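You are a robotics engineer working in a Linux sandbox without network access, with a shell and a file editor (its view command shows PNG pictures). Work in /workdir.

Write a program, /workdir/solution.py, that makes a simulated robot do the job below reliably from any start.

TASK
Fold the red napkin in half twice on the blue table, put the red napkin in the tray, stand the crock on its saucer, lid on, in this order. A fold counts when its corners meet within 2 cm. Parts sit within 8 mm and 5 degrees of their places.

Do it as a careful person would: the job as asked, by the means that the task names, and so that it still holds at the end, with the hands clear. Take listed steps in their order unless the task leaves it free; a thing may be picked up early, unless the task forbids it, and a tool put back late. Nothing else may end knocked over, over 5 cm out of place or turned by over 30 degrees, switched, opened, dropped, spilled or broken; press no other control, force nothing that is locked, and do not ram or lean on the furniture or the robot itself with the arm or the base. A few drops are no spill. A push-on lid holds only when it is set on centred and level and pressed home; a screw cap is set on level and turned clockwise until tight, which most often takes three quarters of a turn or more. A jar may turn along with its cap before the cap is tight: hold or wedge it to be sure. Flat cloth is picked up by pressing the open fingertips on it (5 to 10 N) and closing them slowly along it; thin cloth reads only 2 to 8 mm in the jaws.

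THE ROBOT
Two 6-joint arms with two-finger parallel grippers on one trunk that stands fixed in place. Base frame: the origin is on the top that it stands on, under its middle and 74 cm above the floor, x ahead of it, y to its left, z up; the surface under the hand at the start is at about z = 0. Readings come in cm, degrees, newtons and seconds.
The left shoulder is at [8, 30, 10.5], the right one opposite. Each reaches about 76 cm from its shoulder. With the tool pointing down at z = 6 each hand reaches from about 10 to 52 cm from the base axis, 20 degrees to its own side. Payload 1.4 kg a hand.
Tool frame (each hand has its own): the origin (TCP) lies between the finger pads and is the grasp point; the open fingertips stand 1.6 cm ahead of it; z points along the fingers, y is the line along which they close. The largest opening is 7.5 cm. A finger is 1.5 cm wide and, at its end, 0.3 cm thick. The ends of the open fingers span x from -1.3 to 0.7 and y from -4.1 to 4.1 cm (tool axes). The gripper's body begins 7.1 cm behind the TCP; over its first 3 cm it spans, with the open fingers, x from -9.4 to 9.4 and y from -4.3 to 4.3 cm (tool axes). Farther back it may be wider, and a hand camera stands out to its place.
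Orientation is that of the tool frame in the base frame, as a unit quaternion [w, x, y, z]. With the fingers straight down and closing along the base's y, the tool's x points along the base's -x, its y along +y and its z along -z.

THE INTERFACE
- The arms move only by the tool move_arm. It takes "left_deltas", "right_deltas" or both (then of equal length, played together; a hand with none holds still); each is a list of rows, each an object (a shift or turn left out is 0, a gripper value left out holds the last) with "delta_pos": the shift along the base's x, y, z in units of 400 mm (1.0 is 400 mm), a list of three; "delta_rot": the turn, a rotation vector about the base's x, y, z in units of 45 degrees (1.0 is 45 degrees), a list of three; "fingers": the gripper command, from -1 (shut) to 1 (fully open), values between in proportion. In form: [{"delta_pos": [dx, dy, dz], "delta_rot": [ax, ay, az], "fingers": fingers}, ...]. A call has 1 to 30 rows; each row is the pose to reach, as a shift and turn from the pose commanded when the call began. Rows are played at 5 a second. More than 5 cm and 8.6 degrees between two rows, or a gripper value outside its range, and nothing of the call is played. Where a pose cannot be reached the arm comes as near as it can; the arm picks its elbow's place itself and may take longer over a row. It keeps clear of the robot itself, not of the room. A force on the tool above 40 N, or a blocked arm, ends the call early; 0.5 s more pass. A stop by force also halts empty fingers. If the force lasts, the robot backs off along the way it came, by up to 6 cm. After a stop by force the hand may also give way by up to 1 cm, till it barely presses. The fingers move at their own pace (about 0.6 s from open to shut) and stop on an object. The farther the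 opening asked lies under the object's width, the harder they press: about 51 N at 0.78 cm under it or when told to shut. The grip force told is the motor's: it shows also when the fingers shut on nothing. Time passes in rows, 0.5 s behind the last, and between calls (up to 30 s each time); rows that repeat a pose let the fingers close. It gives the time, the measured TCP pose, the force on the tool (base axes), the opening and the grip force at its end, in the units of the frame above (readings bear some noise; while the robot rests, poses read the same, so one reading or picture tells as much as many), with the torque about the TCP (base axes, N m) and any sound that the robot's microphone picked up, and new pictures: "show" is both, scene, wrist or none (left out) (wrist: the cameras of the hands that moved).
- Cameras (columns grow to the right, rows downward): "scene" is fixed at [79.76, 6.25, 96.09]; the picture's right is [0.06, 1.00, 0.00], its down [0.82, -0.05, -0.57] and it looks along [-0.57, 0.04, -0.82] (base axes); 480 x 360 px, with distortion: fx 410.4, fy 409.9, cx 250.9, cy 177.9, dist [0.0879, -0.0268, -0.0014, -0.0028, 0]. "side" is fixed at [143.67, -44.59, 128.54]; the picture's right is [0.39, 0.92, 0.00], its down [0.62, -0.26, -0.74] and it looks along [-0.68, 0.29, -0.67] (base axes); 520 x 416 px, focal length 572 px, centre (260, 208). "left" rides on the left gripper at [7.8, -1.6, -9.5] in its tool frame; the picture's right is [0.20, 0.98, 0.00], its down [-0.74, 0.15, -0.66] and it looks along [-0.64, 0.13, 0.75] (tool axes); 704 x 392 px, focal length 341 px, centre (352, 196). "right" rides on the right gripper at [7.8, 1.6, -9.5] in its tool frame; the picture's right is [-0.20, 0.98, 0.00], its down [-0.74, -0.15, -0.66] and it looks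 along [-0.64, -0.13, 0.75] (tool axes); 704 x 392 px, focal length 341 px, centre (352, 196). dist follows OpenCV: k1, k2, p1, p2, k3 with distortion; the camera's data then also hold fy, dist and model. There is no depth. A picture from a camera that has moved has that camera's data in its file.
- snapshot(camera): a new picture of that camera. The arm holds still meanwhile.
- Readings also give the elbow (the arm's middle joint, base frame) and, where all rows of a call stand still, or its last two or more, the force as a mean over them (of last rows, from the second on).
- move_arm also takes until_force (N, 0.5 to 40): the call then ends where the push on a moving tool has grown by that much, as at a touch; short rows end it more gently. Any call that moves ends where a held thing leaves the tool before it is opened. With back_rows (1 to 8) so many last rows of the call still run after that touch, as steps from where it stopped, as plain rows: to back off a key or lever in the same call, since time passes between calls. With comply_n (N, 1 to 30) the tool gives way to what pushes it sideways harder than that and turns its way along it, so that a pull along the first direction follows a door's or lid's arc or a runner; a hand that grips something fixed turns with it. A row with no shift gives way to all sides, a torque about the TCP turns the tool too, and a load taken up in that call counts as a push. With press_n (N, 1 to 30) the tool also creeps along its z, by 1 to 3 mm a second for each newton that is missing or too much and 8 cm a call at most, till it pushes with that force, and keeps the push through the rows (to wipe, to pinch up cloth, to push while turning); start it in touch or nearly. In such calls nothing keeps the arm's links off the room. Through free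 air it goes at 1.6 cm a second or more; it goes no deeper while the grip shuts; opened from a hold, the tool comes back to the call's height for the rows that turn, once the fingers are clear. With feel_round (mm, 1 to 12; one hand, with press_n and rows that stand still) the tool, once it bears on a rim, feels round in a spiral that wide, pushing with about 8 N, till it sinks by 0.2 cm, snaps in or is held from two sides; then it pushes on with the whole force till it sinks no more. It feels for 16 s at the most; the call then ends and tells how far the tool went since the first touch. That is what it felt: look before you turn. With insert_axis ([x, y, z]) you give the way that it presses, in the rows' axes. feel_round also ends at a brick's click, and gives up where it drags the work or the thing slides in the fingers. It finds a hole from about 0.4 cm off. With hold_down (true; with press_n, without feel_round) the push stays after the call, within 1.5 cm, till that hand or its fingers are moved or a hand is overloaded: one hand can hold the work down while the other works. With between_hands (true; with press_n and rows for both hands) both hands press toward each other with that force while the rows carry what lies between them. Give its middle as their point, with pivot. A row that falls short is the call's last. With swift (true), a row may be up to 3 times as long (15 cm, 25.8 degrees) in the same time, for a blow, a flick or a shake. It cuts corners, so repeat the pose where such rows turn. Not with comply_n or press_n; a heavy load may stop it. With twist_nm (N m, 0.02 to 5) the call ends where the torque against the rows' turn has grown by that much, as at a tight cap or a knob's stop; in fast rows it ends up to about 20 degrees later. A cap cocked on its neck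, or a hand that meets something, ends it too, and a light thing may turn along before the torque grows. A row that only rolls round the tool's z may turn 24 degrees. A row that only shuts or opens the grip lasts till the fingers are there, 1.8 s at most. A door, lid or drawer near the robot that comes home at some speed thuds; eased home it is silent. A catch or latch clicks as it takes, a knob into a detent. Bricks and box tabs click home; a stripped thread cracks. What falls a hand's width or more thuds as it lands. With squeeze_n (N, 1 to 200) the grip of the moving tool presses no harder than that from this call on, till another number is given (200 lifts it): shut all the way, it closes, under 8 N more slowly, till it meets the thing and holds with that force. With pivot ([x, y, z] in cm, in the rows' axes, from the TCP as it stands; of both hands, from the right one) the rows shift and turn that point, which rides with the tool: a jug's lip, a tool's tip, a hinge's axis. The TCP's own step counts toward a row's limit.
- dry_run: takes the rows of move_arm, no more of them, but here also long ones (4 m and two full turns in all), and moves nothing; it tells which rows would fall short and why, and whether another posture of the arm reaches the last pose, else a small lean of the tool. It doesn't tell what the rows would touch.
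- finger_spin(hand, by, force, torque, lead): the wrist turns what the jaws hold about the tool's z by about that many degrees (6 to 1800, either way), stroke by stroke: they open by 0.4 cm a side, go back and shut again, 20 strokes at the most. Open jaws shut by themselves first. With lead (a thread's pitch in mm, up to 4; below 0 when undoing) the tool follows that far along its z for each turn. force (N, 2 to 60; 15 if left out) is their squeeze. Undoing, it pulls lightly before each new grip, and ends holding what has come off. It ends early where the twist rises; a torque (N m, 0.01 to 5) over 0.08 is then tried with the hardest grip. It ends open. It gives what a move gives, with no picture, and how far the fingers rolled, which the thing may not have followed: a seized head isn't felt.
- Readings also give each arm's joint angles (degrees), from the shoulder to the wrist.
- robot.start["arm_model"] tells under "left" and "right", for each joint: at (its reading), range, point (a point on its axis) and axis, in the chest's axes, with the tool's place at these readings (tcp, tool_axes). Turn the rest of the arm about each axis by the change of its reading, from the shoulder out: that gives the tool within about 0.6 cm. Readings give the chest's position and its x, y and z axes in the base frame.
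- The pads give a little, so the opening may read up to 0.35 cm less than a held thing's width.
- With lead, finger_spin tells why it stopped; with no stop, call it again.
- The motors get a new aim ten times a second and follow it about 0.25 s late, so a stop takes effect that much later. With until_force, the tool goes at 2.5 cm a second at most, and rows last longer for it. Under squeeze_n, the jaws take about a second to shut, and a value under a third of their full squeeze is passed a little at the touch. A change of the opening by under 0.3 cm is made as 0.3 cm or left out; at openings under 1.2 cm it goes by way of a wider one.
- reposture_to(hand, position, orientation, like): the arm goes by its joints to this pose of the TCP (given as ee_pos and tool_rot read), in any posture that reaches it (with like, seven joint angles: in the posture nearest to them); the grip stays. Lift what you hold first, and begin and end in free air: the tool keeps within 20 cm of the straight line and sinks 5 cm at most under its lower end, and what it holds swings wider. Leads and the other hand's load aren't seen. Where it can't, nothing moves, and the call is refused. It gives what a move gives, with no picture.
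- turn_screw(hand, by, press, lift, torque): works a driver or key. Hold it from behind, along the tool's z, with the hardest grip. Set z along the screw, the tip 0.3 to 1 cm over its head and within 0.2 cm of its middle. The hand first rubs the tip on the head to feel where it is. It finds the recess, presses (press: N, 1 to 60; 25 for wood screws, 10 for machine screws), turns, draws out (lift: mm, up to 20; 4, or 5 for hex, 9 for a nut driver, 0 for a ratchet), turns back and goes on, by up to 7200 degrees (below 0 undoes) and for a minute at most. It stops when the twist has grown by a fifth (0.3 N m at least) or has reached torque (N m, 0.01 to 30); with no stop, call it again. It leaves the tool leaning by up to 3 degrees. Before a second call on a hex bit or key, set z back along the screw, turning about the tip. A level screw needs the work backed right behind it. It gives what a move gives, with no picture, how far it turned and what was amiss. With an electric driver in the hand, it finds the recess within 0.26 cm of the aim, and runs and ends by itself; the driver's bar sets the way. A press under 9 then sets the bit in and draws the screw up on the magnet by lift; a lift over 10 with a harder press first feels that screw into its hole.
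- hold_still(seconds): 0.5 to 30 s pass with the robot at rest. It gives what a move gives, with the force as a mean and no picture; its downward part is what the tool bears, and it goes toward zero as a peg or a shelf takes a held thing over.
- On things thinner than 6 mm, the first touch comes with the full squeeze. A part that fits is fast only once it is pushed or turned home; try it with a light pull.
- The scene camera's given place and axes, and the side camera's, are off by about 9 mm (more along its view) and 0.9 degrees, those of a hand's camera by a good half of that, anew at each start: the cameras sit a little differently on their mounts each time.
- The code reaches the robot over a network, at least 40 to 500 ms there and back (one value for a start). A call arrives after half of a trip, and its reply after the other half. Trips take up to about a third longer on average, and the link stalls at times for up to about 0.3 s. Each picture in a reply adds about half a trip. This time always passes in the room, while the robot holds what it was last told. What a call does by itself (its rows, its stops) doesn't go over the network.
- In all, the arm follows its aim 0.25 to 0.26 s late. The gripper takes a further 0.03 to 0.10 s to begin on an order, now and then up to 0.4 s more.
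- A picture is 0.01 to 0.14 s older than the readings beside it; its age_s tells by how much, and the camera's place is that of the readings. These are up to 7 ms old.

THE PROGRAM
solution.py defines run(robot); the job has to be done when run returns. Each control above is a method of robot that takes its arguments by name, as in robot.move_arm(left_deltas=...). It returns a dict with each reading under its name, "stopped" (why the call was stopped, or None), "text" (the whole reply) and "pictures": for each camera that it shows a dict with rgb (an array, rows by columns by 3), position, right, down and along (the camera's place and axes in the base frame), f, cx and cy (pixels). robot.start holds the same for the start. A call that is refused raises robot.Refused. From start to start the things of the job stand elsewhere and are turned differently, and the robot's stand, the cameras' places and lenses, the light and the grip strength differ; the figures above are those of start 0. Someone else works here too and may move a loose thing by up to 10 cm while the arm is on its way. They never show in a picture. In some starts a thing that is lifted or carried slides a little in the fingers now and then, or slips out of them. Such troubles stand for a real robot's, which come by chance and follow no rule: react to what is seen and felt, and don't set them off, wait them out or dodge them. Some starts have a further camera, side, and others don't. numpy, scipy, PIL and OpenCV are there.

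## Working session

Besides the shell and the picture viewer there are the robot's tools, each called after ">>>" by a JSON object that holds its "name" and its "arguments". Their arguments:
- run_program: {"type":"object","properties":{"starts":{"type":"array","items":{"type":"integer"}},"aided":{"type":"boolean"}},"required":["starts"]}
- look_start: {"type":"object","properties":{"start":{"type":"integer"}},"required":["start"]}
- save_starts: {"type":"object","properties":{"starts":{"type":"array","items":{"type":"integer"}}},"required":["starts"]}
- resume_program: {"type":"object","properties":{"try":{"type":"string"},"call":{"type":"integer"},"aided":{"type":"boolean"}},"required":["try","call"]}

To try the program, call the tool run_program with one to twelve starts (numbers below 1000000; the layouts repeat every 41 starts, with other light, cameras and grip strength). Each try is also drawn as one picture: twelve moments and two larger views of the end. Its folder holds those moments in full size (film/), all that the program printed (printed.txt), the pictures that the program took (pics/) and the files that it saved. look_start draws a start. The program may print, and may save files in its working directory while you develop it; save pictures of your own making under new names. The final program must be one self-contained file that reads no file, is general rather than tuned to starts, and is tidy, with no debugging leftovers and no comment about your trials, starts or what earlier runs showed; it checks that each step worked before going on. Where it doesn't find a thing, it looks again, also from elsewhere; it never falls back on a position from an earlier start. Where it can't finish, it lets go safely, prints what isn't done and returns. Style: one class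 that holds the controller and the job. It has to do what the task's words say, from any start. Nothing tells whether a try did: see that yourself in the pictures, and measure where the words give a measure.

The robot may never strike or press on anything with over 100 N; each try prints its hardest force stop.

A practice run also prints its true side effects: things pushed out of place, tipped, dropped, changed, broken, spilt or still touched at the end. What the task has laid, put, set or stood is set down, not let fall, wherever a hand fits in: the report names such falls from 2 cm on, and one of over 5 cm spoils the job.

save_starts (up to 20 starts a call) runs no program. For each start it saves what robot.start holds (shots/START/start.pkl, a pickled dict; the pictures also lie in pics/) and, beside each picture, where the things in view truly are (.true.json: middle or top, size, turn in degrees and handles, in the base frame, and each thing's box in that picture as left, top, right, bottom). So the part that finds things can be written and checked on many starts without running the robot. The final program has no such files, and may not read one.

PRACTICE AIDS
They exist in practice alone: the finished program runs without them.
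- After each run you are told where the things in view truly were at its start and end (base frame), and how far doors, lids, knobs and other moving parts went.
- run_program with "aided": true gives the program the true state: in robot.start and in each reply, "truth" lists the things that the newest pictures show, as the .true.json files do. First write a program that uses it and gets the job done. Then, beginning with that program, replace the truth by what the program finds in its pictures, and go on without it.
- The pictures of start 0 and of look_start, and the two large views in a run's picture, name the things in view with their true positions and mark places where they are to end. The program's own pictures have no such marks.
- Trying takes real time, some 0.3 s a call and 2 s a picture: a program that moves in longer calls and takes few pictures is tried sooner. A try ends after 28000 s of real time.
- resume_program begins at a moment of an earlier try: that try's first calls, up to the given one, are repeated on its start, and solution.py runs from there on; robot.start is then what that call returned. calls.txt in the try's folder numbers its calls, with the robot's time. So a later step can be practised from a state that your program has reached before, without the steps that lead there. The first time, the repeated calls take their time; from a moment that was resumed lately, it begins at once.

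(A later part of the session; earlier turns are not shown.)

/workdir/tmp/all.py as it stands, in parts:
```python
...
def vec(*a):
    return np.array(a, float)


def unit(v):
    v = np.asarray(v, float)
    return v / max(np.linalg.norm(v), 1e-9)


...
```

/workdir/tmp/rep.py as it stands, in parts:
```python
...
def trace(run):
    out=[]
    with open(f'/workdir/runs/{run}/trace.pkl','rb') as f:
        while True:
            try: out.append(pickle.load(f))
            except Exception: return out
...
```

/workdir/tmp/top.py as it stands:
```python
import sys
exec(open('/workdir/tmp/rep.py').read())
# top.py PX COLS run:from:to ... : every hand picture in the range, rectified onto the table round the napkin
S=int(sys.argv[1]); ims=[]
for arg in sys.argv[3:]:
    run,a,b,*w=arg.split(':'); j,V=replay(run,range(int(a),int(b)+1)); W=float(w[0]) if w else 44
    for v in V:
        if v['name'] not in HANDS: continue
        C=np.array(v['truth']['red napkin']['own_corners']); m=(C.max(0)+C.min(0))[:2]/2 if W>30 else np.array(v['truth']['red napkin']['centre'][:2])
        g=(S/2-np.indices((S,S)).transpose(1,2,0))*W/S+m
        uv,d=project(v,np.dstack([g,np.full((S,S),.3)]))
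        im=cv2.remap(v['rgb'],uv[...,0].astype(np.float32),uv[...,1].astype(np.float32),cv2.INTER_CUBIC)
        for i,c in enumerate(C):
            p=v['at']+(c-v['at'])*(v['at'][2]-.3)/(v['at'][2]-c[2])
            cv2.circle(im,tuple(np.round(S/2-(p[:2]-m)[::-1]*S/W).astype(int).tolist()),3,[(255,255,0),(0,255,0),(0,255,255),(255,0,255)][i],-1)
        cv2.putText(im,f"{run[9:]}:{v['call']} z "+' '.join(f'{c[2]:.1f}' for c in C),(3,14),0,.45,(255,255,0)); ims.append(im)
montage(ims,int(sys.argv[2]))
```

>>> {"name": "run_program", "arguments": {"starts": [1314,1357,1402,1446,1491,1534,1579,1622,1667,1709,1752,1797], "aided": true}}

```text
start 1314: the program ran to its end; ended at 322 s after 219 calls; force stops 1, the hardest at 40 N; side effects: tray napkin is still touched; picture: runs/025_start1314/film.png
truly, at the start (base frame, cm): red napkin middle [26.7, 14.2, 2.0], its own corners [[33.9, 12.5, 1.0], [28.5, 19.7, 0.1], [17.6, 17.6, 0.1], [30.0, 8.6, 0.7]], 18% lying open; blue table top [14.5, 10.0, 0.0], turned 90.0 degrees; tray tray top [33.0, 45.0, 0.6], turned 90.0 degrees; saucer middle [38.4, -15.5, 0.8], turned 77.0 degrees; soup crock middle [30.6, -33.6, 3.3], turned 150.0 degrees; crock lid middle [13.8, -12.3, 2.0], turned -91.0 degrees; tray middle [33.0, 45.0, 1.1], turned 90.0 degrees
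truly, at the end (base frame, cm): red napkin middle [18.7, 17.6, 1.2], its own corners [[14.7, 28.3, 2.6], [26.5, 21.5, 1.1], [22.3, -1.2, 0.1], [23.5, 22.4, 0.1]], 26% lying open; blue table top [14.5, 10.0, 0.0], turned 90.0 degrees; tray tray top [33.0, 45.0, 0.6], turned 90.0 degrees; saucer middle [38.4, -15.5, 0.8], turned 77.0 degrees; soup crock middle [30.6, -33.6, 3.3], turned 150.0 degrees; crock lid middle [13.8, -12.3, 2.0], turned -91.0 degrees; tray middle [33.0, 45.0, 1.1], turned 90.0 degrees

start 1357: the program ran to its end; ended at 329 s after 229 calls; force stops 0; side effects: none; picture: runs/025_start1357/film.png
truly, at the start (base frame, cm): red napkin middle [28.7, 11.8, 2.1], its own corners [[35.8, 9.0, 0.5], [31.6, 18.2, 0.1], [19.4, 18.0, 0.1], [31.0, 5.0, 1.7]], 19% lying open; blue table top [14.5, 5.0, 0.0], turned 90.0 degrees; tray tray top [33.0, 40.0, 0.6], turned 90.0 degrees; saucer middle [37.5, -37.0, 0.8], turned 54.0 degrees; soup crock middle [18.7, -35.1, 3.3], turned 71.0 degrees; crock lid middle [15.7, -12.4, 2.0], turned 68.0 degrees; tray middle [33.0, 40.0, 1.1], turned 90.0 degrees
truly, at the end (base frame, cm): red napkin middle [36.1, 9.0, 0.3], its own corners [[41.1, -5.5, 0.1], [41.5, -4.6, 0.8], [43.2, 23.1, 0.7], [44.8, 22.6, 0.1]], 44% lying open; blue table top [14.5, 5.0, 0.0], turned 90.0 degrees; tray tray top [33.0, 40.0, 0.6], turned 90.0 degrees; saucer middle [37.5, -37.0, 0.8], turned 54.0 degrees; soup crock middle [16.7, -43.3, 3.3], turned 66.0 degrees; crock lid middle [15.7, -12.4, 2.0], turned 68.0 degrees; tray middle [33.0, 40.0, 1.1], turned 90.0 degrees

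start 1402: the program ran to its end; ended at 307 s after 222 calls; force stops 0; side effects: none; picture: runs/025_start1402/film.png
truly, at the start (base frame, cm): red napkin middle [23.0, -28.4, 1.7], its own corners [[28.7, -33.5, 0.8], [27.6, -25.4, 0.1], [15.5, -19.3, 0.1], [22.1, -35.3, 0.1]], 20% lying open; tray tray top [38.0, 5.0, 0.6], turned 90.0 degrees; saucer middle [40.6, -59.3, 0.8], turned 174.0 degrees; soup crock middle [31.2, -78.5, 3.3], turned 169.0 degrees; crock lid middle [10.8, -55.0, 2.0], turned -98.0 degrees; tray middle [38.0, 5.0, 1.1], turned 90.0 degrees
truly, at the end (base frame, cm): red napkin middle [38.1, -27.0, 0.4], its own corners [[41.6, -42.6, 0.1], [42.8, -40.3, 0.2], [43.9, -10.9, 0.4], [46.7, -13.0, 0.1]], 48% lying open; blue table top [19.5, -30.0, 0.0], turned 90.0 degrees; tray tray top [38.0, 5.0, 0.6], turned 90.0 degrees; saucer middle [40.6, -59.3, 0.8], turned 174.0 degrees; soup crock middle [31.2, -78.5, 3.3], turned 169.0 degrees; crock lid middle [10.8, -55.0, 2.0], turned -98.0 degrees

start 1446: the program ran to its end; ended at 399 s after 236 calls; force stops 0; side effects: none; picture: runs/025_start1446/film.png
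truly, at the start (base frame, cm): red napkin middle [35.2, 2.9, 1.9], its own corners [[43.6, 0.9, 0.2], [38.9, 8.4, 0.1], [27.0, 9.9, 0.1], [36.2, -3.7, 0.1]], 19% lying open; blue table top [19.5, 0.0, 0.0], turned 90.0 degrees; tray tray top [38.0, 35.0, 0.6], turned 90.0 degrees; saucer middle [43.8, -29.4, 0.8], turned 123.0 degrees; soup crock middle [23.9, -35.6, 3.3], turned -11.0 degrees; crock lid middle [13.5, -5.7, 2.0], turned 173.0 degrees; tray middle [38.0, 35.0, 1.1], turned 90.0 degrees
truly, at the end (base frame, cm): red napkin middle [33.4, 3.5, 1.1], its own corners [[41.8, 10.0, 0.5], [30.6, 8.5, 0.1], [41.8, 11.1, 0.7], [41.3, 11.9, 0.6]], 26% lying open; blue table top [19.5, 0.0, 0.0], turned 90.0 degrees; tray tray top [38.0, 35.0, 0.6], turned 90.0 degrees; saucer middle [43.8, -29.4, 0.8], turned 123.0 degrees; soup crock middle [23.9, -35.6, 3.3], turned -11.0 degrees; crock lid middle [13.5, -5.7, 2.0], turned 173.0 degrees; tray middle [38.0, 35.0, 1.1], turned 90.0 degrees

start 1491: the program ran to its end; ended at 317 s after 210 calls; force stops 0; side effects: none; picture: runs/025_start1491/film.png
truly, at the start (base frame, cm): red napkin middle [29.5, 4.7, 2.0], its own corners [[34.8, 1.0, 0.1], [33.4, 8.8, 0.1], [23.7, 11.8, 0.1], [29.2, -1.9, 1.8]], 18% lying open; blue table top [14.5, 5.0, 0.0], turned 90.0 degrees; tray tray top [33.0, 40.0, 0.6], turned 90.0 degrees; saucer middle [36.5, -38.7, 0.8], turned 142.0 degrees; soup crock middle [17.7, -37.1, 3.3], turned -5.0 degrees; crock lid middle [14.5, -14.2, 2.0], turned -135.0 degrees; tray middle [33.0, 40.0, 1.1], turned 90.0 degrees
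truly, at the end (base frame, cm): red napkin middle [34.7, 6.9, 0.6], its own corners [[41.6, 20.6, 0.1], [40.7, 19.0, 0.1], [38.6, -5.9, 0.1], [38.5, -3.6, 1.1]], 40% lying open; blue table top [14.5, 5.0, 0.0], turned 90.0 degrees; tray tray top [33.0, 40.0, 0.6], turned 90.0 degrees; saucer middle [36.5, -38.7, 0.8], turned 142.0 degrees; soup crock middle [17.7, -37.1, 3.3], turned -5.0 degrees; crock lid middle [14.5, -14.2, 2.0], turned -135.0 degrees; tray middle [33.0, 40.0, 1.1], turned 90.0 degrees

start 1534: the program ran to its end; ended at 386 s after 250 calls; force stops 0; side effects: none; picture: runs/025_start1534/film.png
truly, at the start (base frame, cm): red napkin middle [22.7, 38.1, 2.1], its own corners [[30.0, 34.5, 0.6], [26.8, 43.4, 0.1], [11.4, 43.6, 0.1], [23.5, 31.5, 2.1]], 19% lying open; blue table top [14.5, 35.0, 0.0], turned 90.0 degrees; tray tray top [33.0, 70.0, 0.6], turned 90.0 degrees; saucer middle [39.0, 11.0, 0.8], turned 145.0 degrees; soup crock middle [20.6, -9.4, 3.3], turned -74.0 degrees; crock lid middle [16.9, 9.5, 2.0], turned 107.0 degrees; tray middle [33.0, 70.0, 1.1], turned 90.0 degrees
truly, at the end (base frame, cm): red napkin middle [37.3, -16.0, 0.4], its own corners [[43.3, -0.2, 0.3], [42.6, -29.5, 0.1], [41.0, -31.6, 0.2], [45.4, -2.3, 1.1]], 49% lying open; blue table top [14.5, 35.0, 0.0], turned 90.0 degrees; tray tray top [33.0, 70.0, 0.6], turned 90.0 degrees; saucer middle [39.0, 11.0, 0.8], turned 145.0 degrees; soup crock middle [6.0, -12.4, 3.3], turned -41.0 degrees; crock lid middle [16.9, 9.5, 2.0], turned 107.0 degrees

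start 1579: the program ran to its end; ended at 443 s after 305 calls; force stops 0; side effects: none; picture: runs/025_start1579/film.png
truly, at the start (base frame, cm): red napkin middle [19.9, -4.8, 1.6], its own corners [[28.1, -6.6, 0.1], [23.7, 2.0, 0.1], [10.6, 1.2, 0.1], [14.1, -19.4, 0.1]], 29% lying open; tray tray top [33.0, 30.0, 0.6], turned 90.0 degrees; saucer middle [39.3, -32.7, 0.8], turned -8.0 degrees; soup crock middle [14.2, -44.3, 3.3], turned -106.0 degrees; crock lid middle [21.0, -21.2, 2.0], turned 97.0 degrees; tray middle [33.0, 30.0, 1.1], turned 90.0 degrees
truly, at the end (base frame, cm): red napkin middle [37.4, 23.8, 1.5], its own corners [[29.2, 36.0, 2.0], [35.5, 8.7, 0.3], [54.3, 25.8, -2.6], [28.4, 36.0, 0.7]], 52% lying open; blue table top [14.5, -5.0, 0.0], turned 90.0 degrees; tray tray top [33.0, 30.0, 0.6], turned 90.0 degrees; saucer middle [39.3, -32.7, 0.8], turned -8.0 degrees; soup crock middle [14.2, -44.3, 3.3], turned -106.0 degrees; crock lid middle [21.0, -21.2, 2.0], turned 97.0 degrees; tray middle [33.0, 30.0, 1.1], turned 90.0 degrees

start 1622: the program ran to its end; ended at 304 s after 192 calls; force stops 0; side effects: none; picture: runs/025_start1622/film.png
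truly, at the start (base frame, cm): red napkin middle [18.5, 7.2, 1.9], its own corners [[25.6, 3.8, 0.4], [22.3, 12.5, 0.1], [10.9, 14.1, 0.1], [16.9, 0.9, 5.2]], 20% lying open; blue table top [14.5, 5.0, 0.0], turned 90.0 degrees; tray tray top [33.0, 40.0, 0.6], turned 90.0 degrees; saucer middle [40.5, -24.9, 0.8], turned 67.0 degrees; soup crock middle [22.3, -31.3, 3.3], turned 24.0 degrees; crock lid middle [15.3, -10.0, 2.0], turned 93.0 degrees; tray middle [33.0, 40.0, 1.1], turned 90.0 degrees
truly, at the end (base frame, cm): red napkin middle [31.8, 7.1, 0.8], its own corners [[25.2, 1.5, 0.4], [31.0, -2.6, 0.1], [28.7, -2.8, 1.2], [29.0, -3.1, 1.0]], 26% lying open; blue table top [14.5, 5.0, 0.0], turned 90.0 degrees; tray tray top [33.0, 40.0, 0.6], turned 90.0 degrees; saucer middle [40.5, -24.9, 0.8], turned 67.0 degrees; soup crock middle [22.3, -31.3, 3.3], turned 24.0 degrees; crock lid middle [15.3, -10.0, 2.0], turned 93.0 degrees; tray middle [33.0, 40.0, 1.1], turned 90.0 degrees

start 1667: the program ran to its end; ended at 319 s after 205 calls; force stops 0; side effects: none; picture: runs/025_start1667/film.png
truly, at the start (base frame, cm): red napkin middle [21.6, 6.6, 1.8], its own corners [[29.5, 5.2, 0.8], [23.6, 12.5, 0.1], [11.5, 9.8, 0.1], [13.8, -6.8, 1.1]], 28% lying open; blue table top [14.5, 5.0, 0.0], turned 90.0 degrees; tray tray top [33.0, 40.0, 0.6], turned 90.0 degrees; saucer middle [41.7, -25.2, 0.8], turned -36.0 degrees; soup crock middle [17.5, -39.3, 3.3], turned -168.0 degrees; crock lid middle [13.4, -12.1, 2.0], turned -25.0 degrees; tray middle [33.0, 40.0, 1.1], turned 90.0 degrees
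truly, at the end (base frame, cm): red napkin middle [32.4, 8.0, 0.4], its own corners [[38.0, 23.1, 0.4], [41.2, 21.9, 0.1], [36.6, -7.4, 0.1], [38.1, -5.5, 0.7]], 46% lying open; tray tray top [33.0, 40.0, 0.6], turned 90.0 degrees; saucer middle [41.7, -25.2, 0.8], turned -36.0 degrees; soup crock middle [17.5, -39.3, 3.3], turned -168.0 degrees; crock lid middle [13.4, -12.1, 2.0], turned -25.0 degrees; tray middle [33.0, 40.0, 1.1], turned 90.0 degrees

start 1709: the program ran to its end; ended at 309 s after 187 calls; force stops 0; side effects: none; picture: runs/025_start1709/film.png
truly, at the start (base frame, cm): red napkin middle [32.6, 2.1, 1.6], its own corners [[42.0, 3.1, 0.7], [35.0, 7.2, 0.1], [21.6, 3.9, 0.1], [28.4, -13.2, 0.1]], 28% lying open; blue table top [19.5, 0.0, 0.0], turned 90.0 degrees; tray tray top [38.0, 35.0, 0.6], turned 90.0 degrees; saucer middle [45.5, -25.7, 0.8], turned 163.0 degrees; soup crock middle [21.5, -36.2, 3.3], turned -163.0 degrees; crock lid middle [10.5, -13.0, 2.0], turned -27.0 degrees; tray middle [38.0, 35.0, 1.1], turned 90.0 degrees
truly, at the end (base frame, cm): red napkin middle [26.7, -1.3, 0.5], its own corners [[34.7, -17.4, 1.7], [41.4, 10.7, 0.7], [23.3, 16.0, 0.2], [25.3, -12.7, 1.5]], 67% lying open; blue table top [19.5, 0.0, 0.0], turned 90.0 degrees; tray tray top [38.0, 35.0, 0.6], turned 90.0 degrees; saucer middle [45.5, -25.7, 0.8], turned 163.0 degrees; soup crock middle [21.5, -36.2, 3.3], turned -163.0 degrees; crock lid middle [10.5, -13.0, 2.0], turned -27.0 degrees; tray middle [38.0, 35.0, 1.1], turned 90.0 degrees

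start 1752: the program ran to its end; ended at 300 s after 193 calls; force stops 0; side effects: none; picture: runs/025_start1752/film.png
truly, at the start (base frame, cm): red napkin middle [33.1, 2.7, 2.1], its own corners [[38.0, -2.6, 0.3], [37.7, 7.2, 0.1], [24.5, 11.0, 0.1], [32.5, -3.3, 2.1]], 18% lying open; blue table top [19.5, 0.0, 0.0], turned 90.0 degrees; tray tray top [38.0, 35.0, 0.6], turned 90.0 degrees; saucer middle [44.9, -42.3, 0.8], turned -14.0 degrees; soup crock middle [28.9, -38.1, 3.3], turned 97.0 degrees; crock lid middle [11.5, -14.4, 2.0], turned -26.0 degrees; tray middle [38.0, 35.0, 1.1], turned 90.0 degrees
truly, at the end (base frame, cm): red napkin middle [29.0, 1.6, 0.5], its own corners [[35.9, -7.1, 2.2], [42.0, 10.3, 1.2], [27.3, 16.0, 1.2], [22.4, -6.2, 2.8]], 62% lying open; blue table top [19.5, 0.0, 0.0], turned 90.0 degrees; tray tray top [38.0, 35.0, 0.6], turned 90.0 degrees; saucer middle [44.9, -42.3, 0.8], turned -14.0 degrees; soup crock middle [28.9, -38.1, 3.3], turned 97.0 degrees; crock lid middle [11.5, -14.4, 2.0], turned -26.0 degrees; tray middle [38.0, 35.0, 1.1], turned 90.0 degrees

start 1797: the program ran to its end; ended at 393 s after 283 calls; force stops 1, the hardest at 40 N; side effects: none; picture: runs/025_start1797/film.png
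truly, at the start (base frame, cm): red napkin middle [37.4, -6.8, 1.9], its own corners [[44.9, -10.2, 0.3], [40.8, -2.5, 0.1], [28.9, -1.3, 0.1], [25.9, -12.2, 0.1]], 23% lying open; blue table top [19.5, -10.0, 0.0], turned 90.0 degrees; tray tray top [38.0, 25.0, 0.6], turned 90.0 degrees; saucer middle [37.1, -37.0, 0.8], turned -109.0 degrees; soup crock middle [11.3, -47.2, 3.3], turned 111.0 degrees; crock lid middle [16.4, -19.1, 2.0], turned 173.0 degrees; tray middle [38.0, 25.0, 1.1], turned 90.0 degrees
truly, at the end (base frame, cm): red napkin middle [40.9, -9.8, 0.5], its own corners [[48.1, -5.1, 2.1], [46.9, -4.4, 0.1], [44.3, -0.1, 0.1], [46.7, -4.1, 0.1]], 26% lying open; blue table top [19.5, -10.0, 0.0], turned 90.0 degrees; tray tray top [38.0, 25.0, 0.6], turned 90.0 degrees; saucer middle [37.1, -37.0, 0.8], turned -109.0 degrees; soup crock middle [11.3, -47.2, 3.3], turned 111.0 degrees; crock lid middle [16.4, -19.1, 2.0], turned 173.0 degrees; tray middle [38.0, 25.0, 1.1], turned 90.0 degrees
```

```bash
cd /workdir; for f in runs/025_*/log.txt; do echo == $f; grep -E "FOLD|SHIFT|TRAY|Unfinished|Error|P lies|P held|< spread|op 6.5" $f | sed -E 's/ y \[[^]]*\] z \[[^]]*\]//; s/< spread.*/flat/; s/ at \[[^]]*\]//g' | cut -c1-150; done
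```

```text
== runs/025_start1314/log.txt
[98 146s] Unfinished('the napkin slipped out of the fingers')
== runs/025_start1357/log.txt
[138 201s] flat
[145 214s]  pinch right [32.3, -2.0] op 6.5 w 0.2 corner 1 at 12.4
[145 214s]  pinch left [32.8, 24.5] op 6.5 w 1.02 corner 2 at 12.5
[151 222s]   P held (1.8, 31.7) 0-1 [-0.8 -1.2] z 0.1 0.7 3-2 [ 1.7 -0.5] z 0.1 0.6 top 3.9
[161 235s]  P lies (1.8, 31.7) 0-1 [-0.8 -1.3] z 0.1 0.7 3-2 [ 1.7 -0.4] z 0.1 0.6 top 3.3
[161 235s] FOLD1 (1.8, 31.7) proud [-0.16  0.91]
[169 248s]  pinch left [36.5, -7.5] op 6.5 w 0.21 corner 0 at 5.5
[189 274s]  pinch left [35.4, -6.4] op 6.5 w 0.22 corner 0 at 6.3
[211 309s]  pinch left [35.6, -4.6] op 6.5 w 0.22 corner 0 at 6.2
[225 324s] Unfinished('the doubled napkin could not be pinched')
== runs/025_start1402/log.txt
[135 192s] flat
[142 206s]  pinch left [33.3, -12.2] op 6.5 w 0.86 corner 2 at 12.6
[142 206s]  pinch right [35.4, -38.6] op 6.5 w 0.19 corner 1 at 12.5
[148 213s]   P held (3.7, 33.3) 0-1 [-0.2 -1.9] z 0.2 0.8 3-2 [ 3.1 -2. ] z 0.1 0.4 top 3.3
[160 227s]  P lies (3.7, 33.3) 0-1 [-0.2 -2. ] z 0.2 0.8 3-2 [ 3.1 -2. ] z 0.1 0.4 top 1.7
[160 227s] FOLD1 (3.7, 33.3) proud [-0.03  1.32]
[167 239s]  pinch right [39.7, -41.6] op 6.5 w 0.24 corner 0 at 5.3
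[184 260s]  pinch right [39.0, -40.9] op 6.5 w 0.24 corner 1 at 4.7
[204 285s]  pinch right [38.5, -40.3] op 6.5 w 0.24 corner 0 at 4.9
[218 301s] Unfinished('the doubled napkin could not be pinched')
== runs/025_start1446/log.txt
[125 218s] flat
[132 233s]  pinch right [38.8, -13.3] op 6.5 w 1.04 corner 0 at 12.7
[132 233s]  pinch left [38.9, 13.1] op 6.5 w 0.21 corner 2 at 11.9
[138 241s]   P held (3.4, 33.4) 0-1 [-0.7 -2.6] z 0.5 0.9 3-2 [ 2.2 -2.6] z 0.1 0.2 top 3.7
[150 259s]  P lies (3.4, 33.4) 0-1 [-0.7 -2.6] z 0.5 0.9 3-2 [ 2.2 -2.6] z 0.1 0.2 top 4.4
[150 259s] FOLD1 (3.4, 33.4) proud [1.76 0.09]
[159 275s]  pinch right [29.4, 12.2] op 6.5 w 0.21 corner 2 at 4.0
[180 307s]  pinch right [27.6, 9.3] op 6.5 w 0.26 corner 2 at 5.8
[186 313s]  P held (6.0, 9.4) [0.  0.  0.5] [0.5 2.5 0.9] [-5.   5.4  6.4] [-0.1  5.2  3. ] top 6.4
[192 322s]  P lies (2.9, 3.0) [0.  0.  0.6] [0.7 2.5 0.8] [-0.5  0.4  0.5] [1.  2.7 1.3] top 3.7
[192 322s] FOLD2 (2.9, 3.0)
[204 343s] pinch left [22.9, -5.6] op 6.5 w 0.26 corner 1 at 15.2
[209 353s]  P held (2.6, 3.6) [0.  0.  0.8] [-0.1  2.4  0.2] [-1.7 -0.8  0.8] [-0.1  0.7  2.2] top 4.6
[215 359s] P lies (2.6, 3.7) [0.  0.  0.7] [-0.2  2.3  0.1] [-1.7 -1.   0.7] [-0.1  0.6  2. ] top 4.4
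[215 359s] SHIFT 2 (2.6, 3.7)
[221 372s] pinch left [45.1, 1.8] op 6.5 w 0.23 corner 0 at 0.5
[226 382s]  P held (9.7, 11.1) [0.  0.  2.3] [-9.3 -1.5  0.1] [0.9 1.1 3.6] [-0.4  1.7  2.6] top 4.5
[234 394s] P lies (11.3, 11.5) [0.  0.  0.5] [-11.2  -1.5   0.1] [0.  1.1 0.7] [-0.5  1.9  0.6] top 4.3
[234 394s] SHIFT 0 (11.3, 11.5)
== runs/025_start1491/log.txt
[126 189s] flat
[132 209s]  pinch right [31.6, -3.0] op 6.5 w 0.24 corner 3 at 12.5
[132 209s]  pinch left [31.1, 23.6] op 6.5 w 0.24 corner 0 at 12.3
[138 217s]   P held (2.1, 31.1) 0-1 [1.  1.9] z 0.1 0.1 3-2 [-1.4 -0.2] z 0.2 0.1 top 3.6
[148 232s]  P lies (2.1, 31.1) 0-1 [0.9 1.9] z 0.1 0.1 3-2 [-1.4 -0.2] z 0.1 0.1 top 1.3
[148 232s] FOLD1 (2.1, 31.1) proud [0.02 0.07]
[156 245s]  pinch left [35.3, -7.9] op 6.5 w 0.16 corner 3 at 5.7
[172 267s]  pinch left [35.1, -7.4] op 6.5 w 0.24 corner 3 at 5.7
[194 295s]  pinch left [34.8, -5.1] op 6.5 w 0.24 corner 3 at 4.0
[206 311s] Unfinished('the doubled napkin could not be pinched')
== runs/025_start1534/log.txt
[160 252s] flat
[167 270s]  pinch left [33.0, -2.7] op 6.5 w 0.22 corner 3 at 12.6
[167 270s]  pinch right [33.0, -29.3] op 6.5 w 0.22 corner 2 at 12.0
[173 278s]   P held (3.5, 32.6) 1-2 [0.4 1.7] z 0.2 0.3 0-3 [-2.3  2.4] z 0.1 1.1 top 4.2
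[185 294s]  P lies (3.4, 32.5) 1-2 [0.4 1.7] z 0.2 0.3 0-3 [-2.3  2.3] z 0.2 1.1 top 2.1
[185 294s] FOLD1 (3.4, 32.5) proud [0.06 1.1 ]
[193 309s]  pinch right [37.6, -30.1] op 6.5 w 0.25 corner 2 at 4.9
[213 337s]  pinch right [37.1, -29.3] op 6.5 w 0.25 corner 2 at 5.3
[234 366s]  pinch right [36.8, -28.9] op 6.5 w 0.25 corner 2 at 6.2
[246 380s] Unfinished('the doubled napkin could not be pinched')
== runs/025_start1579/log.txt
[159 228s] Unfinished('a hand did not get to the napkin')
[172 245s] flat
[178 261s]  pinch right [28.2, -10.3] op 6.5 w 0.23 corner 2 at 12.2
[178 261s]  pinch left [26.3, 15.7] op 6.5 w 0.23 corner 0 at 11.9
[184 268s]   P held (2.4, 31.6) 0-1 [-2.3 -0.1] z 0.6 0.1 3-2 [0.2 0.4] z 0.1 0.1 top 3.1
[196 284s]  P lies (2.3, 31.6) 0-1 [-2.2 -0.1] z 0.7 0.1 3-2 [0.2 0.4] z 0.1 0.1 top 1.8
[196 284s] FOLD1 (2.3, 31.6) proud [0.37 0.11]
[204 296s]  pinch right [38.5, 11.6] op 6.5 w 0.25 corner 1 at 5.2
[223 324s]  pinch right [38.2, 10.4] op 6.5 w 0.3 corner 0 at 5.8
[228 328s]  P held (1.2, 3.9) [0.  0.  1.4] [0.4 0.9 2. ] [ 1.8 -2.2  0.1] [ 2.1 -1.6  0.1] top 7.7
[234 334s]  P lies (2.1, 3.5) [0.  0.  0.5] [0.9 1.4 1.7] [ 1.8 -1.6  0.1] [ 2.1 -1.   0.1] top 3.4
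[234 334s] FOLD2 (2.1, 3.5)
[245 350s] pinch right [43.2, -17.5] op 6.5 w 0.39 corner 3 at 0.4
[250 359s]  P held (0.6, 1.8) [0.  0.  2.6] [ 0.3 -0.1  2.8] [-0.8  1.   1.8] [-0.2  1.1  1.7] top 3.3
[256 364s] P lies (1.5, 3.2) [0.  0.  1.4] [ 1.3 -0.1  1.9] [-1.3 -0.5  0.1] [0.1 0.  0.1] top 2.8
[256 364s] SHIFT 0 (1.5, 3.2)
[263 375s] pinch left [26.8, 12.1] op 6.5 w 0.22 corner 0 at 14.5
[268 384s]  P held (2.4, 3.6) [0.  0.  1.1] [1.6 1.1 1.4] [ 3.1 -1.6  0.1] [ 0.8 -1.1  0.1] top 3.2
[276 391s] P lies (2.4, 3.6) [0.  0.  1.2] [1.5 1.1 1.4] [ 3.1 -1.5  0.1] [ 0.8 -1.   0.1] top 2.5
[276 391s] SHIFT 2 (2.4, 3.6)
[285 408s]  pinch left [32.6, -10.6] op 6.5 w 0.18 corner 1 at 0.8
[291 424s]   P held (25.6, 27.5) 1-2 [-18.8 -17.1] z 0.3 -2.6 0-3 [-0.1  0.8] z 2.9 2.4 top 4.6
[301 437s]  P lies (25.6, 28.2) 1-2 [-18.8 -17.1] z 0.3 -2.6 0-3 [0.8 0. ] z 2.0 0.7 top 4.6
[301 437s] Unfinished('the napkin did not get into the tray')
== runs/025_start1622/log.txt
[96 152s] flat
[103 169s]  pinch right [32.4, -1.7] op 6.5 w 0.21 corner 0 at 9.6
[103 169s]  pinch left [30.1, 24.4] op 6.5 w 0.21 corner 2 at 12.1
[109 177s]   P held (3.2, 31.8) 0-1 [-2.6 -1.7] z 0.5 1.2 3-2 [-0.2 -0.2] z 0.2 0.1 top 3.4
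[119 190s]  P lies (3.1, 31.8) 0-1 [-2.5 -1.7] z 0.6 1.2 3-2 [-0.2 -0.2] z 0.2 0.1 top 1.4
[119 190s] FOLD1 (3.1, 31.8) proud [ 0.35 -0.03]
[127 204s]  pinch left [36.4, 22.0] op 6.5 w 0.48 corner 2 at 6.7
[133 210s]  P held (3.1, 10.1) [0.  0.  0.5] [2.  2.3 1.2] [1.  8.8 4.9] [0.6 8.7 5.6] top 5.6
[141 219s]  P lies (2.8, 5.1) [0.  0.  0.4] [2.1 1.8 1. ] [4.3 2.6 1.4] [4.3 1.6 1.4] top 1.9
[141 219s] FOLD2 (2.8, 5.1)
[153 242s] pinch left [31.4, 5.9] op 6.5 w 0.27 corner 0 at 14.3
[158 250s]  P held (4.0, 5.7) [0.  0.  0.4] [4.9 2.8 1. ] [3.8 2.7 2.3] [3.8 1.3 0.8] top 6.0
[170 267s] P lies (3.9, 5.6) [0.  0.  0.4] [4.8 2.8 1. ] [3.8 2.6 2.3] [3.7 1.3 0.8] top 2.7
[170 267s] SHIFT 2 (3.9, 5.6)
[177 279s] pinch right [42.6, -2.4] op 6.5 w 0.21 corner 1 at 1.4
[182 288s]  P held (5.4, 6.8) [0.  0.  0.5] [ 5.5 -3.3  2.8] [ 3.1 -3.6  3.1] [ 3.  -3.7  3.1] top 3.5
[190 299s] P lies (6.0, 7.1) [0.  0.  0.4] [ 5.8 -4.1  0.1] [ 3.5 -4.3  1.2] [ 3.8 -4.6  1. ] top 2.7
[190 299s] SHIFT 0 (6.0, 7.1)
== runs/025_start1667/log.txt
[127 203s] flat
[134 217s]  pinch right [33.3, -2.2] op 6.5 w 0.21 corner 2 at 12.0
[134 217s]  pinch left [33.1, 24.9] op 6.5 w 0.21 corner 0 at 10.4
[140 225s]   P held (4.2, 33.0) 0-1 [-3.8  1.8] z 0.2 0.1 3-2 [0.6 2.4] z 0.9 0.1 top 3.5
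[150 239s]  P lies (4.2, 32.9) 0-1 [-3.8  1.7] z 0.3 0.1 3-2 [0.6 2.4] z 0.9 0.1 top 1.6
[150 239s] FOLD1 (4.2, 32.9) proud [-0.31  1.31]
[158 253s]  pinch left [32.1, -8.2] op 6.5 w 0.73 corner 3 at 6.7
[174 277s]  pinch left [32.2, -6.8] op 6.5 w 0.21 corner 3 at 6.0
[191 300s]  pinch left [31.8, -5.2] op 6.5 w 0.21 corner 2 at 6.0
[201 311s] Unfinished('the doubled napkin could not be pinched')
== runs/025_start1709/log.txt
== runs/025_start1752/log.txt
[55 83s] Unfinished('the napkin slipped out of the fingers')
== runs/025_start1797/log.txt
[99 138s] Unfinished('the napkin slipped out of the fingers')
[211 295s] flat
[217 309s]  pinch left [39.5, 8.2] op 6.5 w 0.25 corner 2 at 12.3
[217 309s]  pinch right [40.4, -19.1] op 6.5 w 0.2 corner 3 at 11.3
[223 316s]   P held (3.0, 32.7) 1-2 [ 1.7 -2.2] z 1.1 0.1 0-3 [ 0.4 -2.3] z 0.1 1.7 top 3.8
[235 331s]  P lies (2.9, 32.7) 1-2 [ 1.7 -2.1] z 1.1 0.1 0-3 [ 0.4 -2.3] z 0.1 1.7 top 1.8
[235 331s] FOLD1 (2.9, 32.7) proud [-0.07  1.01]
[243 344s]  pinch right [34.4, -25.5] op 6.5 w 0.42 corner 0 at 6.1
[249 349s]  P held (3.5, 9.7) [0.  0.  4.5] [0.9 5.9 1.1] [-0.8  8.6  0.1] [-0.3  3.5  4.9] top 5.8
[257 357s]  P lies (3.3, 5.4) [0.  0.  2.3] [-1.1  1.4  1.1] [-2.5  4.2  0.1] [-0.9  0.3  0.2] top 2.3
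[257 357s] FOLD2 (3.3, 5.4)
[270 377s] pinch right [28.6, -9.1] op 6.5 w 0.22 corner 3 at 14.4
[275 385s]  P held (4.7, 6.6) [0. 0. 2.] [-1.2  0.7  0.1] [-3.8  5.   0.1] [-1.4  1.   0.1] top 3.0
[281 389s] P lies (4.7, 6.6) [0.  0.  2.1] [-1.2  0.7  0.1] [-3.8  5.   0.1] [-1.4  1.   0.1] top 2.2
[281 389s] SHIFT 2 (4.7, 6.6)
```

```bash
cd /workdir; cat > tmp/f2.py <<'EOF'
import sys
exec(open('/workdir/tmp/rep.py').read())
np.set_printoptions(precision=1,suppress=True,linewidth=200)
for run in sorted(glob.glob(f'/workdir/runs/{sys.argv[1]}_*')):
    T=trace(run.split('/')[-1]); E=[t for t in T if t[0]=='ev']
    for i,e in enumerate(E):
        if e[2]!='flat': continue
        nxt=lambda n:next((x[3] for x in E[i:] if x[2]==n),None)
        if not nxt('release'): continue
        C=e[3]['C']; tips=nxt('pinched')['spots']; L,R=tips['left'][:2],tips['right'][:2]
        y=unit(L-R); x=vec(y[1],-y[0]); o=(L+R)/2; f=lambda P:(P[...,:2]-o)@np.array([x,y]).T
        F=f(C); order=[np.argmax(F@d) for d in ((1,1),(-1,1),(1,-1),(-1,-1))]
        print(run[-4:],'FL NL FR NR',order,'flat',*[F[k] for k in order],'z',C[order,2],'w',list(nxt('pinched')['w'].items()))
        C=nxt('pinched')['C']; print('          pinched',*[f(C[k]) for k in order], 'tips',f(nxt('pinched')['tips']['left']),f(nxt('pinched')['tips']['right']))
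        r=nxt('release'); C=r['C']; L,R=r['tips']['left'][:2],r['tips']['right'][:2]; y=unit(L-R); x=vec(y[1],-y[0]); o=(L+R)/2
        print('          held   ',*[f(C[k]) for k in order],'span %.1f'%np.linalg.norm(L-R),'was %.1f'%np.linalg.norm((tips['left']-tips['right'])[:2]))
EOF
timeout 300 python3 tmp/f2.py 025; rm -f tmp/m.png; timeout 200 python3 tmp/top.py 380 5 025_start1357:159:161 025_start1402:158:160 025_start1446:148:150 025_start1491:146:148 025_start1534:183:185 025_start1579:194:196 025_start1622:117:119 025_start1667:148:150 025_start1797:233:235
```

```text
1357 FL NL FR NR [np.int64(2), np.int64(3), np.int64(1), np.int64(0)] flat [14.8 15.2] [-16.  15.] [ 15.3 -15.2] [-15.2 -14.8] z [0.1 1.5 0.4 1.5] w [('right', 0.2), ('left', 1.02)]
          pinched [11.7 15.3] [-13.6  14.5] [ 12.  -15.5] [-13.  -15.4] tips [-0.6 13.6] [ -0.2 -13.5]
          held    [11.6 15.2] [13.3 14.7] [ 12.4 -15.3] [ 11.6 -16.5] span 26.5 was 27.0
1402 FL NL FR NR [np.int64(2), np.int64(3), np.int64(1), np.int64(0)] flat [15.1 15.8] [-15.7  15.1] [ 14.8 -14.9] [-16.4 -15.6] z [0.1 1.4 0.6 0.2] w [('left', 0.86), ('right', 0.19)]
          pinched [12.  16.2] [-13.3  14.2] [ 12.  -15.3] [-12.4 -16.6] tips [ 0.  13.4] [ -0.2 -13.3]
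          held    [11.1 16.4] [14.  14.2] [ 12.3 -15. ] [ 12.  -16.9] span 27.1 was 27.1
1446 FL NL FR NR [np.int64(3), np.int64(2), np.int64(0), np.int64(1)] flat [15.  14.5] [-16.1  15.8] [ 14.2 -16. ] [-16.3 -14.9] z [0.1 0.1 0.5 0.6] w [('right', 1.04), ('left', 0.21)]
          pinched [11.7 14.9] [-11.6  17.2] [ 12.  -15.5] [-14.4 -13.7] tips [-0.5 13.6] [ -0.6 -13.6]
          held    [11.2 15.2] [ 9.  17.8] [ 12.3 -15.5] [ 13.1 -12.9] span 26.4 was 27.1
1491 FL NL FR NR [np.int64(0), np.int64(1), np.int64(3), np.int64(2)] flat [14.4 15.4] [-15.9  14.2] [ 15.  -15.1] [-16.1 -16.2] z [0.1 1.2 0.1 0.7] w [('right', 0.24), ('left', 0.24)]
          pinched [11.3 15.7] [-13.5  13.9] [ 12.1 -15.2] [-13.5 -16.1] tips [-0.6 13.4] [ -0.2 -13.6]
          held    [11.9 15.8] [10.9 13.9] [ 12.4 -15.3] [ 13.8 -15.1] span 26.6 was 27.1
1534 FL NL FR NR [np.int64(0), np.int64(3), np.int64(1), np.int64(2)] flat [15.4 15.8] [-15.   14.6] [ 14.5 -14.5] [-15.9 -14.9] z [0.1 0.8 0.1 0.6] w [('left', 0.22), ('right', 0.22)]
          pinched [12.2 16. ] [-12.9  14.5] [ 11.2 -15. ] [-12.4 -15.5] tips [-0.4 13.8] [ -0.7 -13.5]
          held    [11.1 16.4] [13.4 13.9] [ 12.2 -14.6] [ 11.7 -16.2] span 26.7 was 27.1
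1579 FL NL FR NR [np.int64(0), np.int64(1), np.int64(3), np.int64(2)] flat [15. 14.] [-15.4  16.2] [ 15.  -15.5] [-15.8 -15. ] z [0.9 1.4 0.1 0.6] w [('right', 0.23), ('left', 0.23)]
          pinched [11.4 14.4] [-13.6  15.6] [ 11.2 -16.2] [-12.7 -15.6] tips [-0.4 13.3] [ -0.8 -13.3]
          held    [12.  15.2] [14.3 15.3] [ 12.3 -15.8] [ 12.1 -16.2] span 26.3 was 26.3
1622 FL NL FR NR [np.int64(3), np.int64(2), np.int64(0), np.int64(1)] flat [15.  15.1] [-16.3  14.5] [ 14.1 -15.3] [-14.2 -13.9] z [0.9 0.1 0.6 0.1] w [('right', 0.21), ('left', 0.21)]
          pinched [11.9 15.2] [-11.9  15.9] [  8.7 -16.2] [-13.8 -14. ] tips [-0.2 13.3] [ -0.5 -13.7]
          held    [12.2 15.8] [12.4 16. ] [ 10.4 -15.7] [ 13. -14.] span 26.5 was 26.7
1667 FL NL FR NR [np.int64(0), np.int64(1), np.int64(3), np.int64(2)] flat [15.  15.2] [-15.9  15.1] [ 14.7 -15.2] [-16.  -15.7] z [0.2 1.6 0.8 0.6] w [('right', 0.21), ('left', 0.21)]
          pinched [ 9.8 16.1] [-13.6  14.2] [ 11.7 -14.3] [-11.9 -16.5] tips [-0.2 13.8] [ -0.3 -13.8]
          held    [10.2 16.2] [14.  14.4] [ 12.2 -14.4] [ 11.6 -16.8] span 27.4 was 27.6
1797 FL NL FR NR [np.int64(2), np.int64(1), np.int64(3), np.int64(0)] flat [15.6 15.9] [-15.1  15.8] [ 14.3 -14.2] [-15.7 -14.9] z [0.1 0.6 1.5 0.9] w [('left', 0.25), ('right', 0.2)]
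          pinched [11.4 16.5] [-13.2  15.2] [ 10.9 -14. ] [-12.3 -15.6] tips [-0.6 14.1] [ -0.5 -14. ]
          held    [10.9 16.8] [12.6 14.5] [ 11.4 -13.6] [ 11.8 -16. ] span 27.5 was 27.8
```

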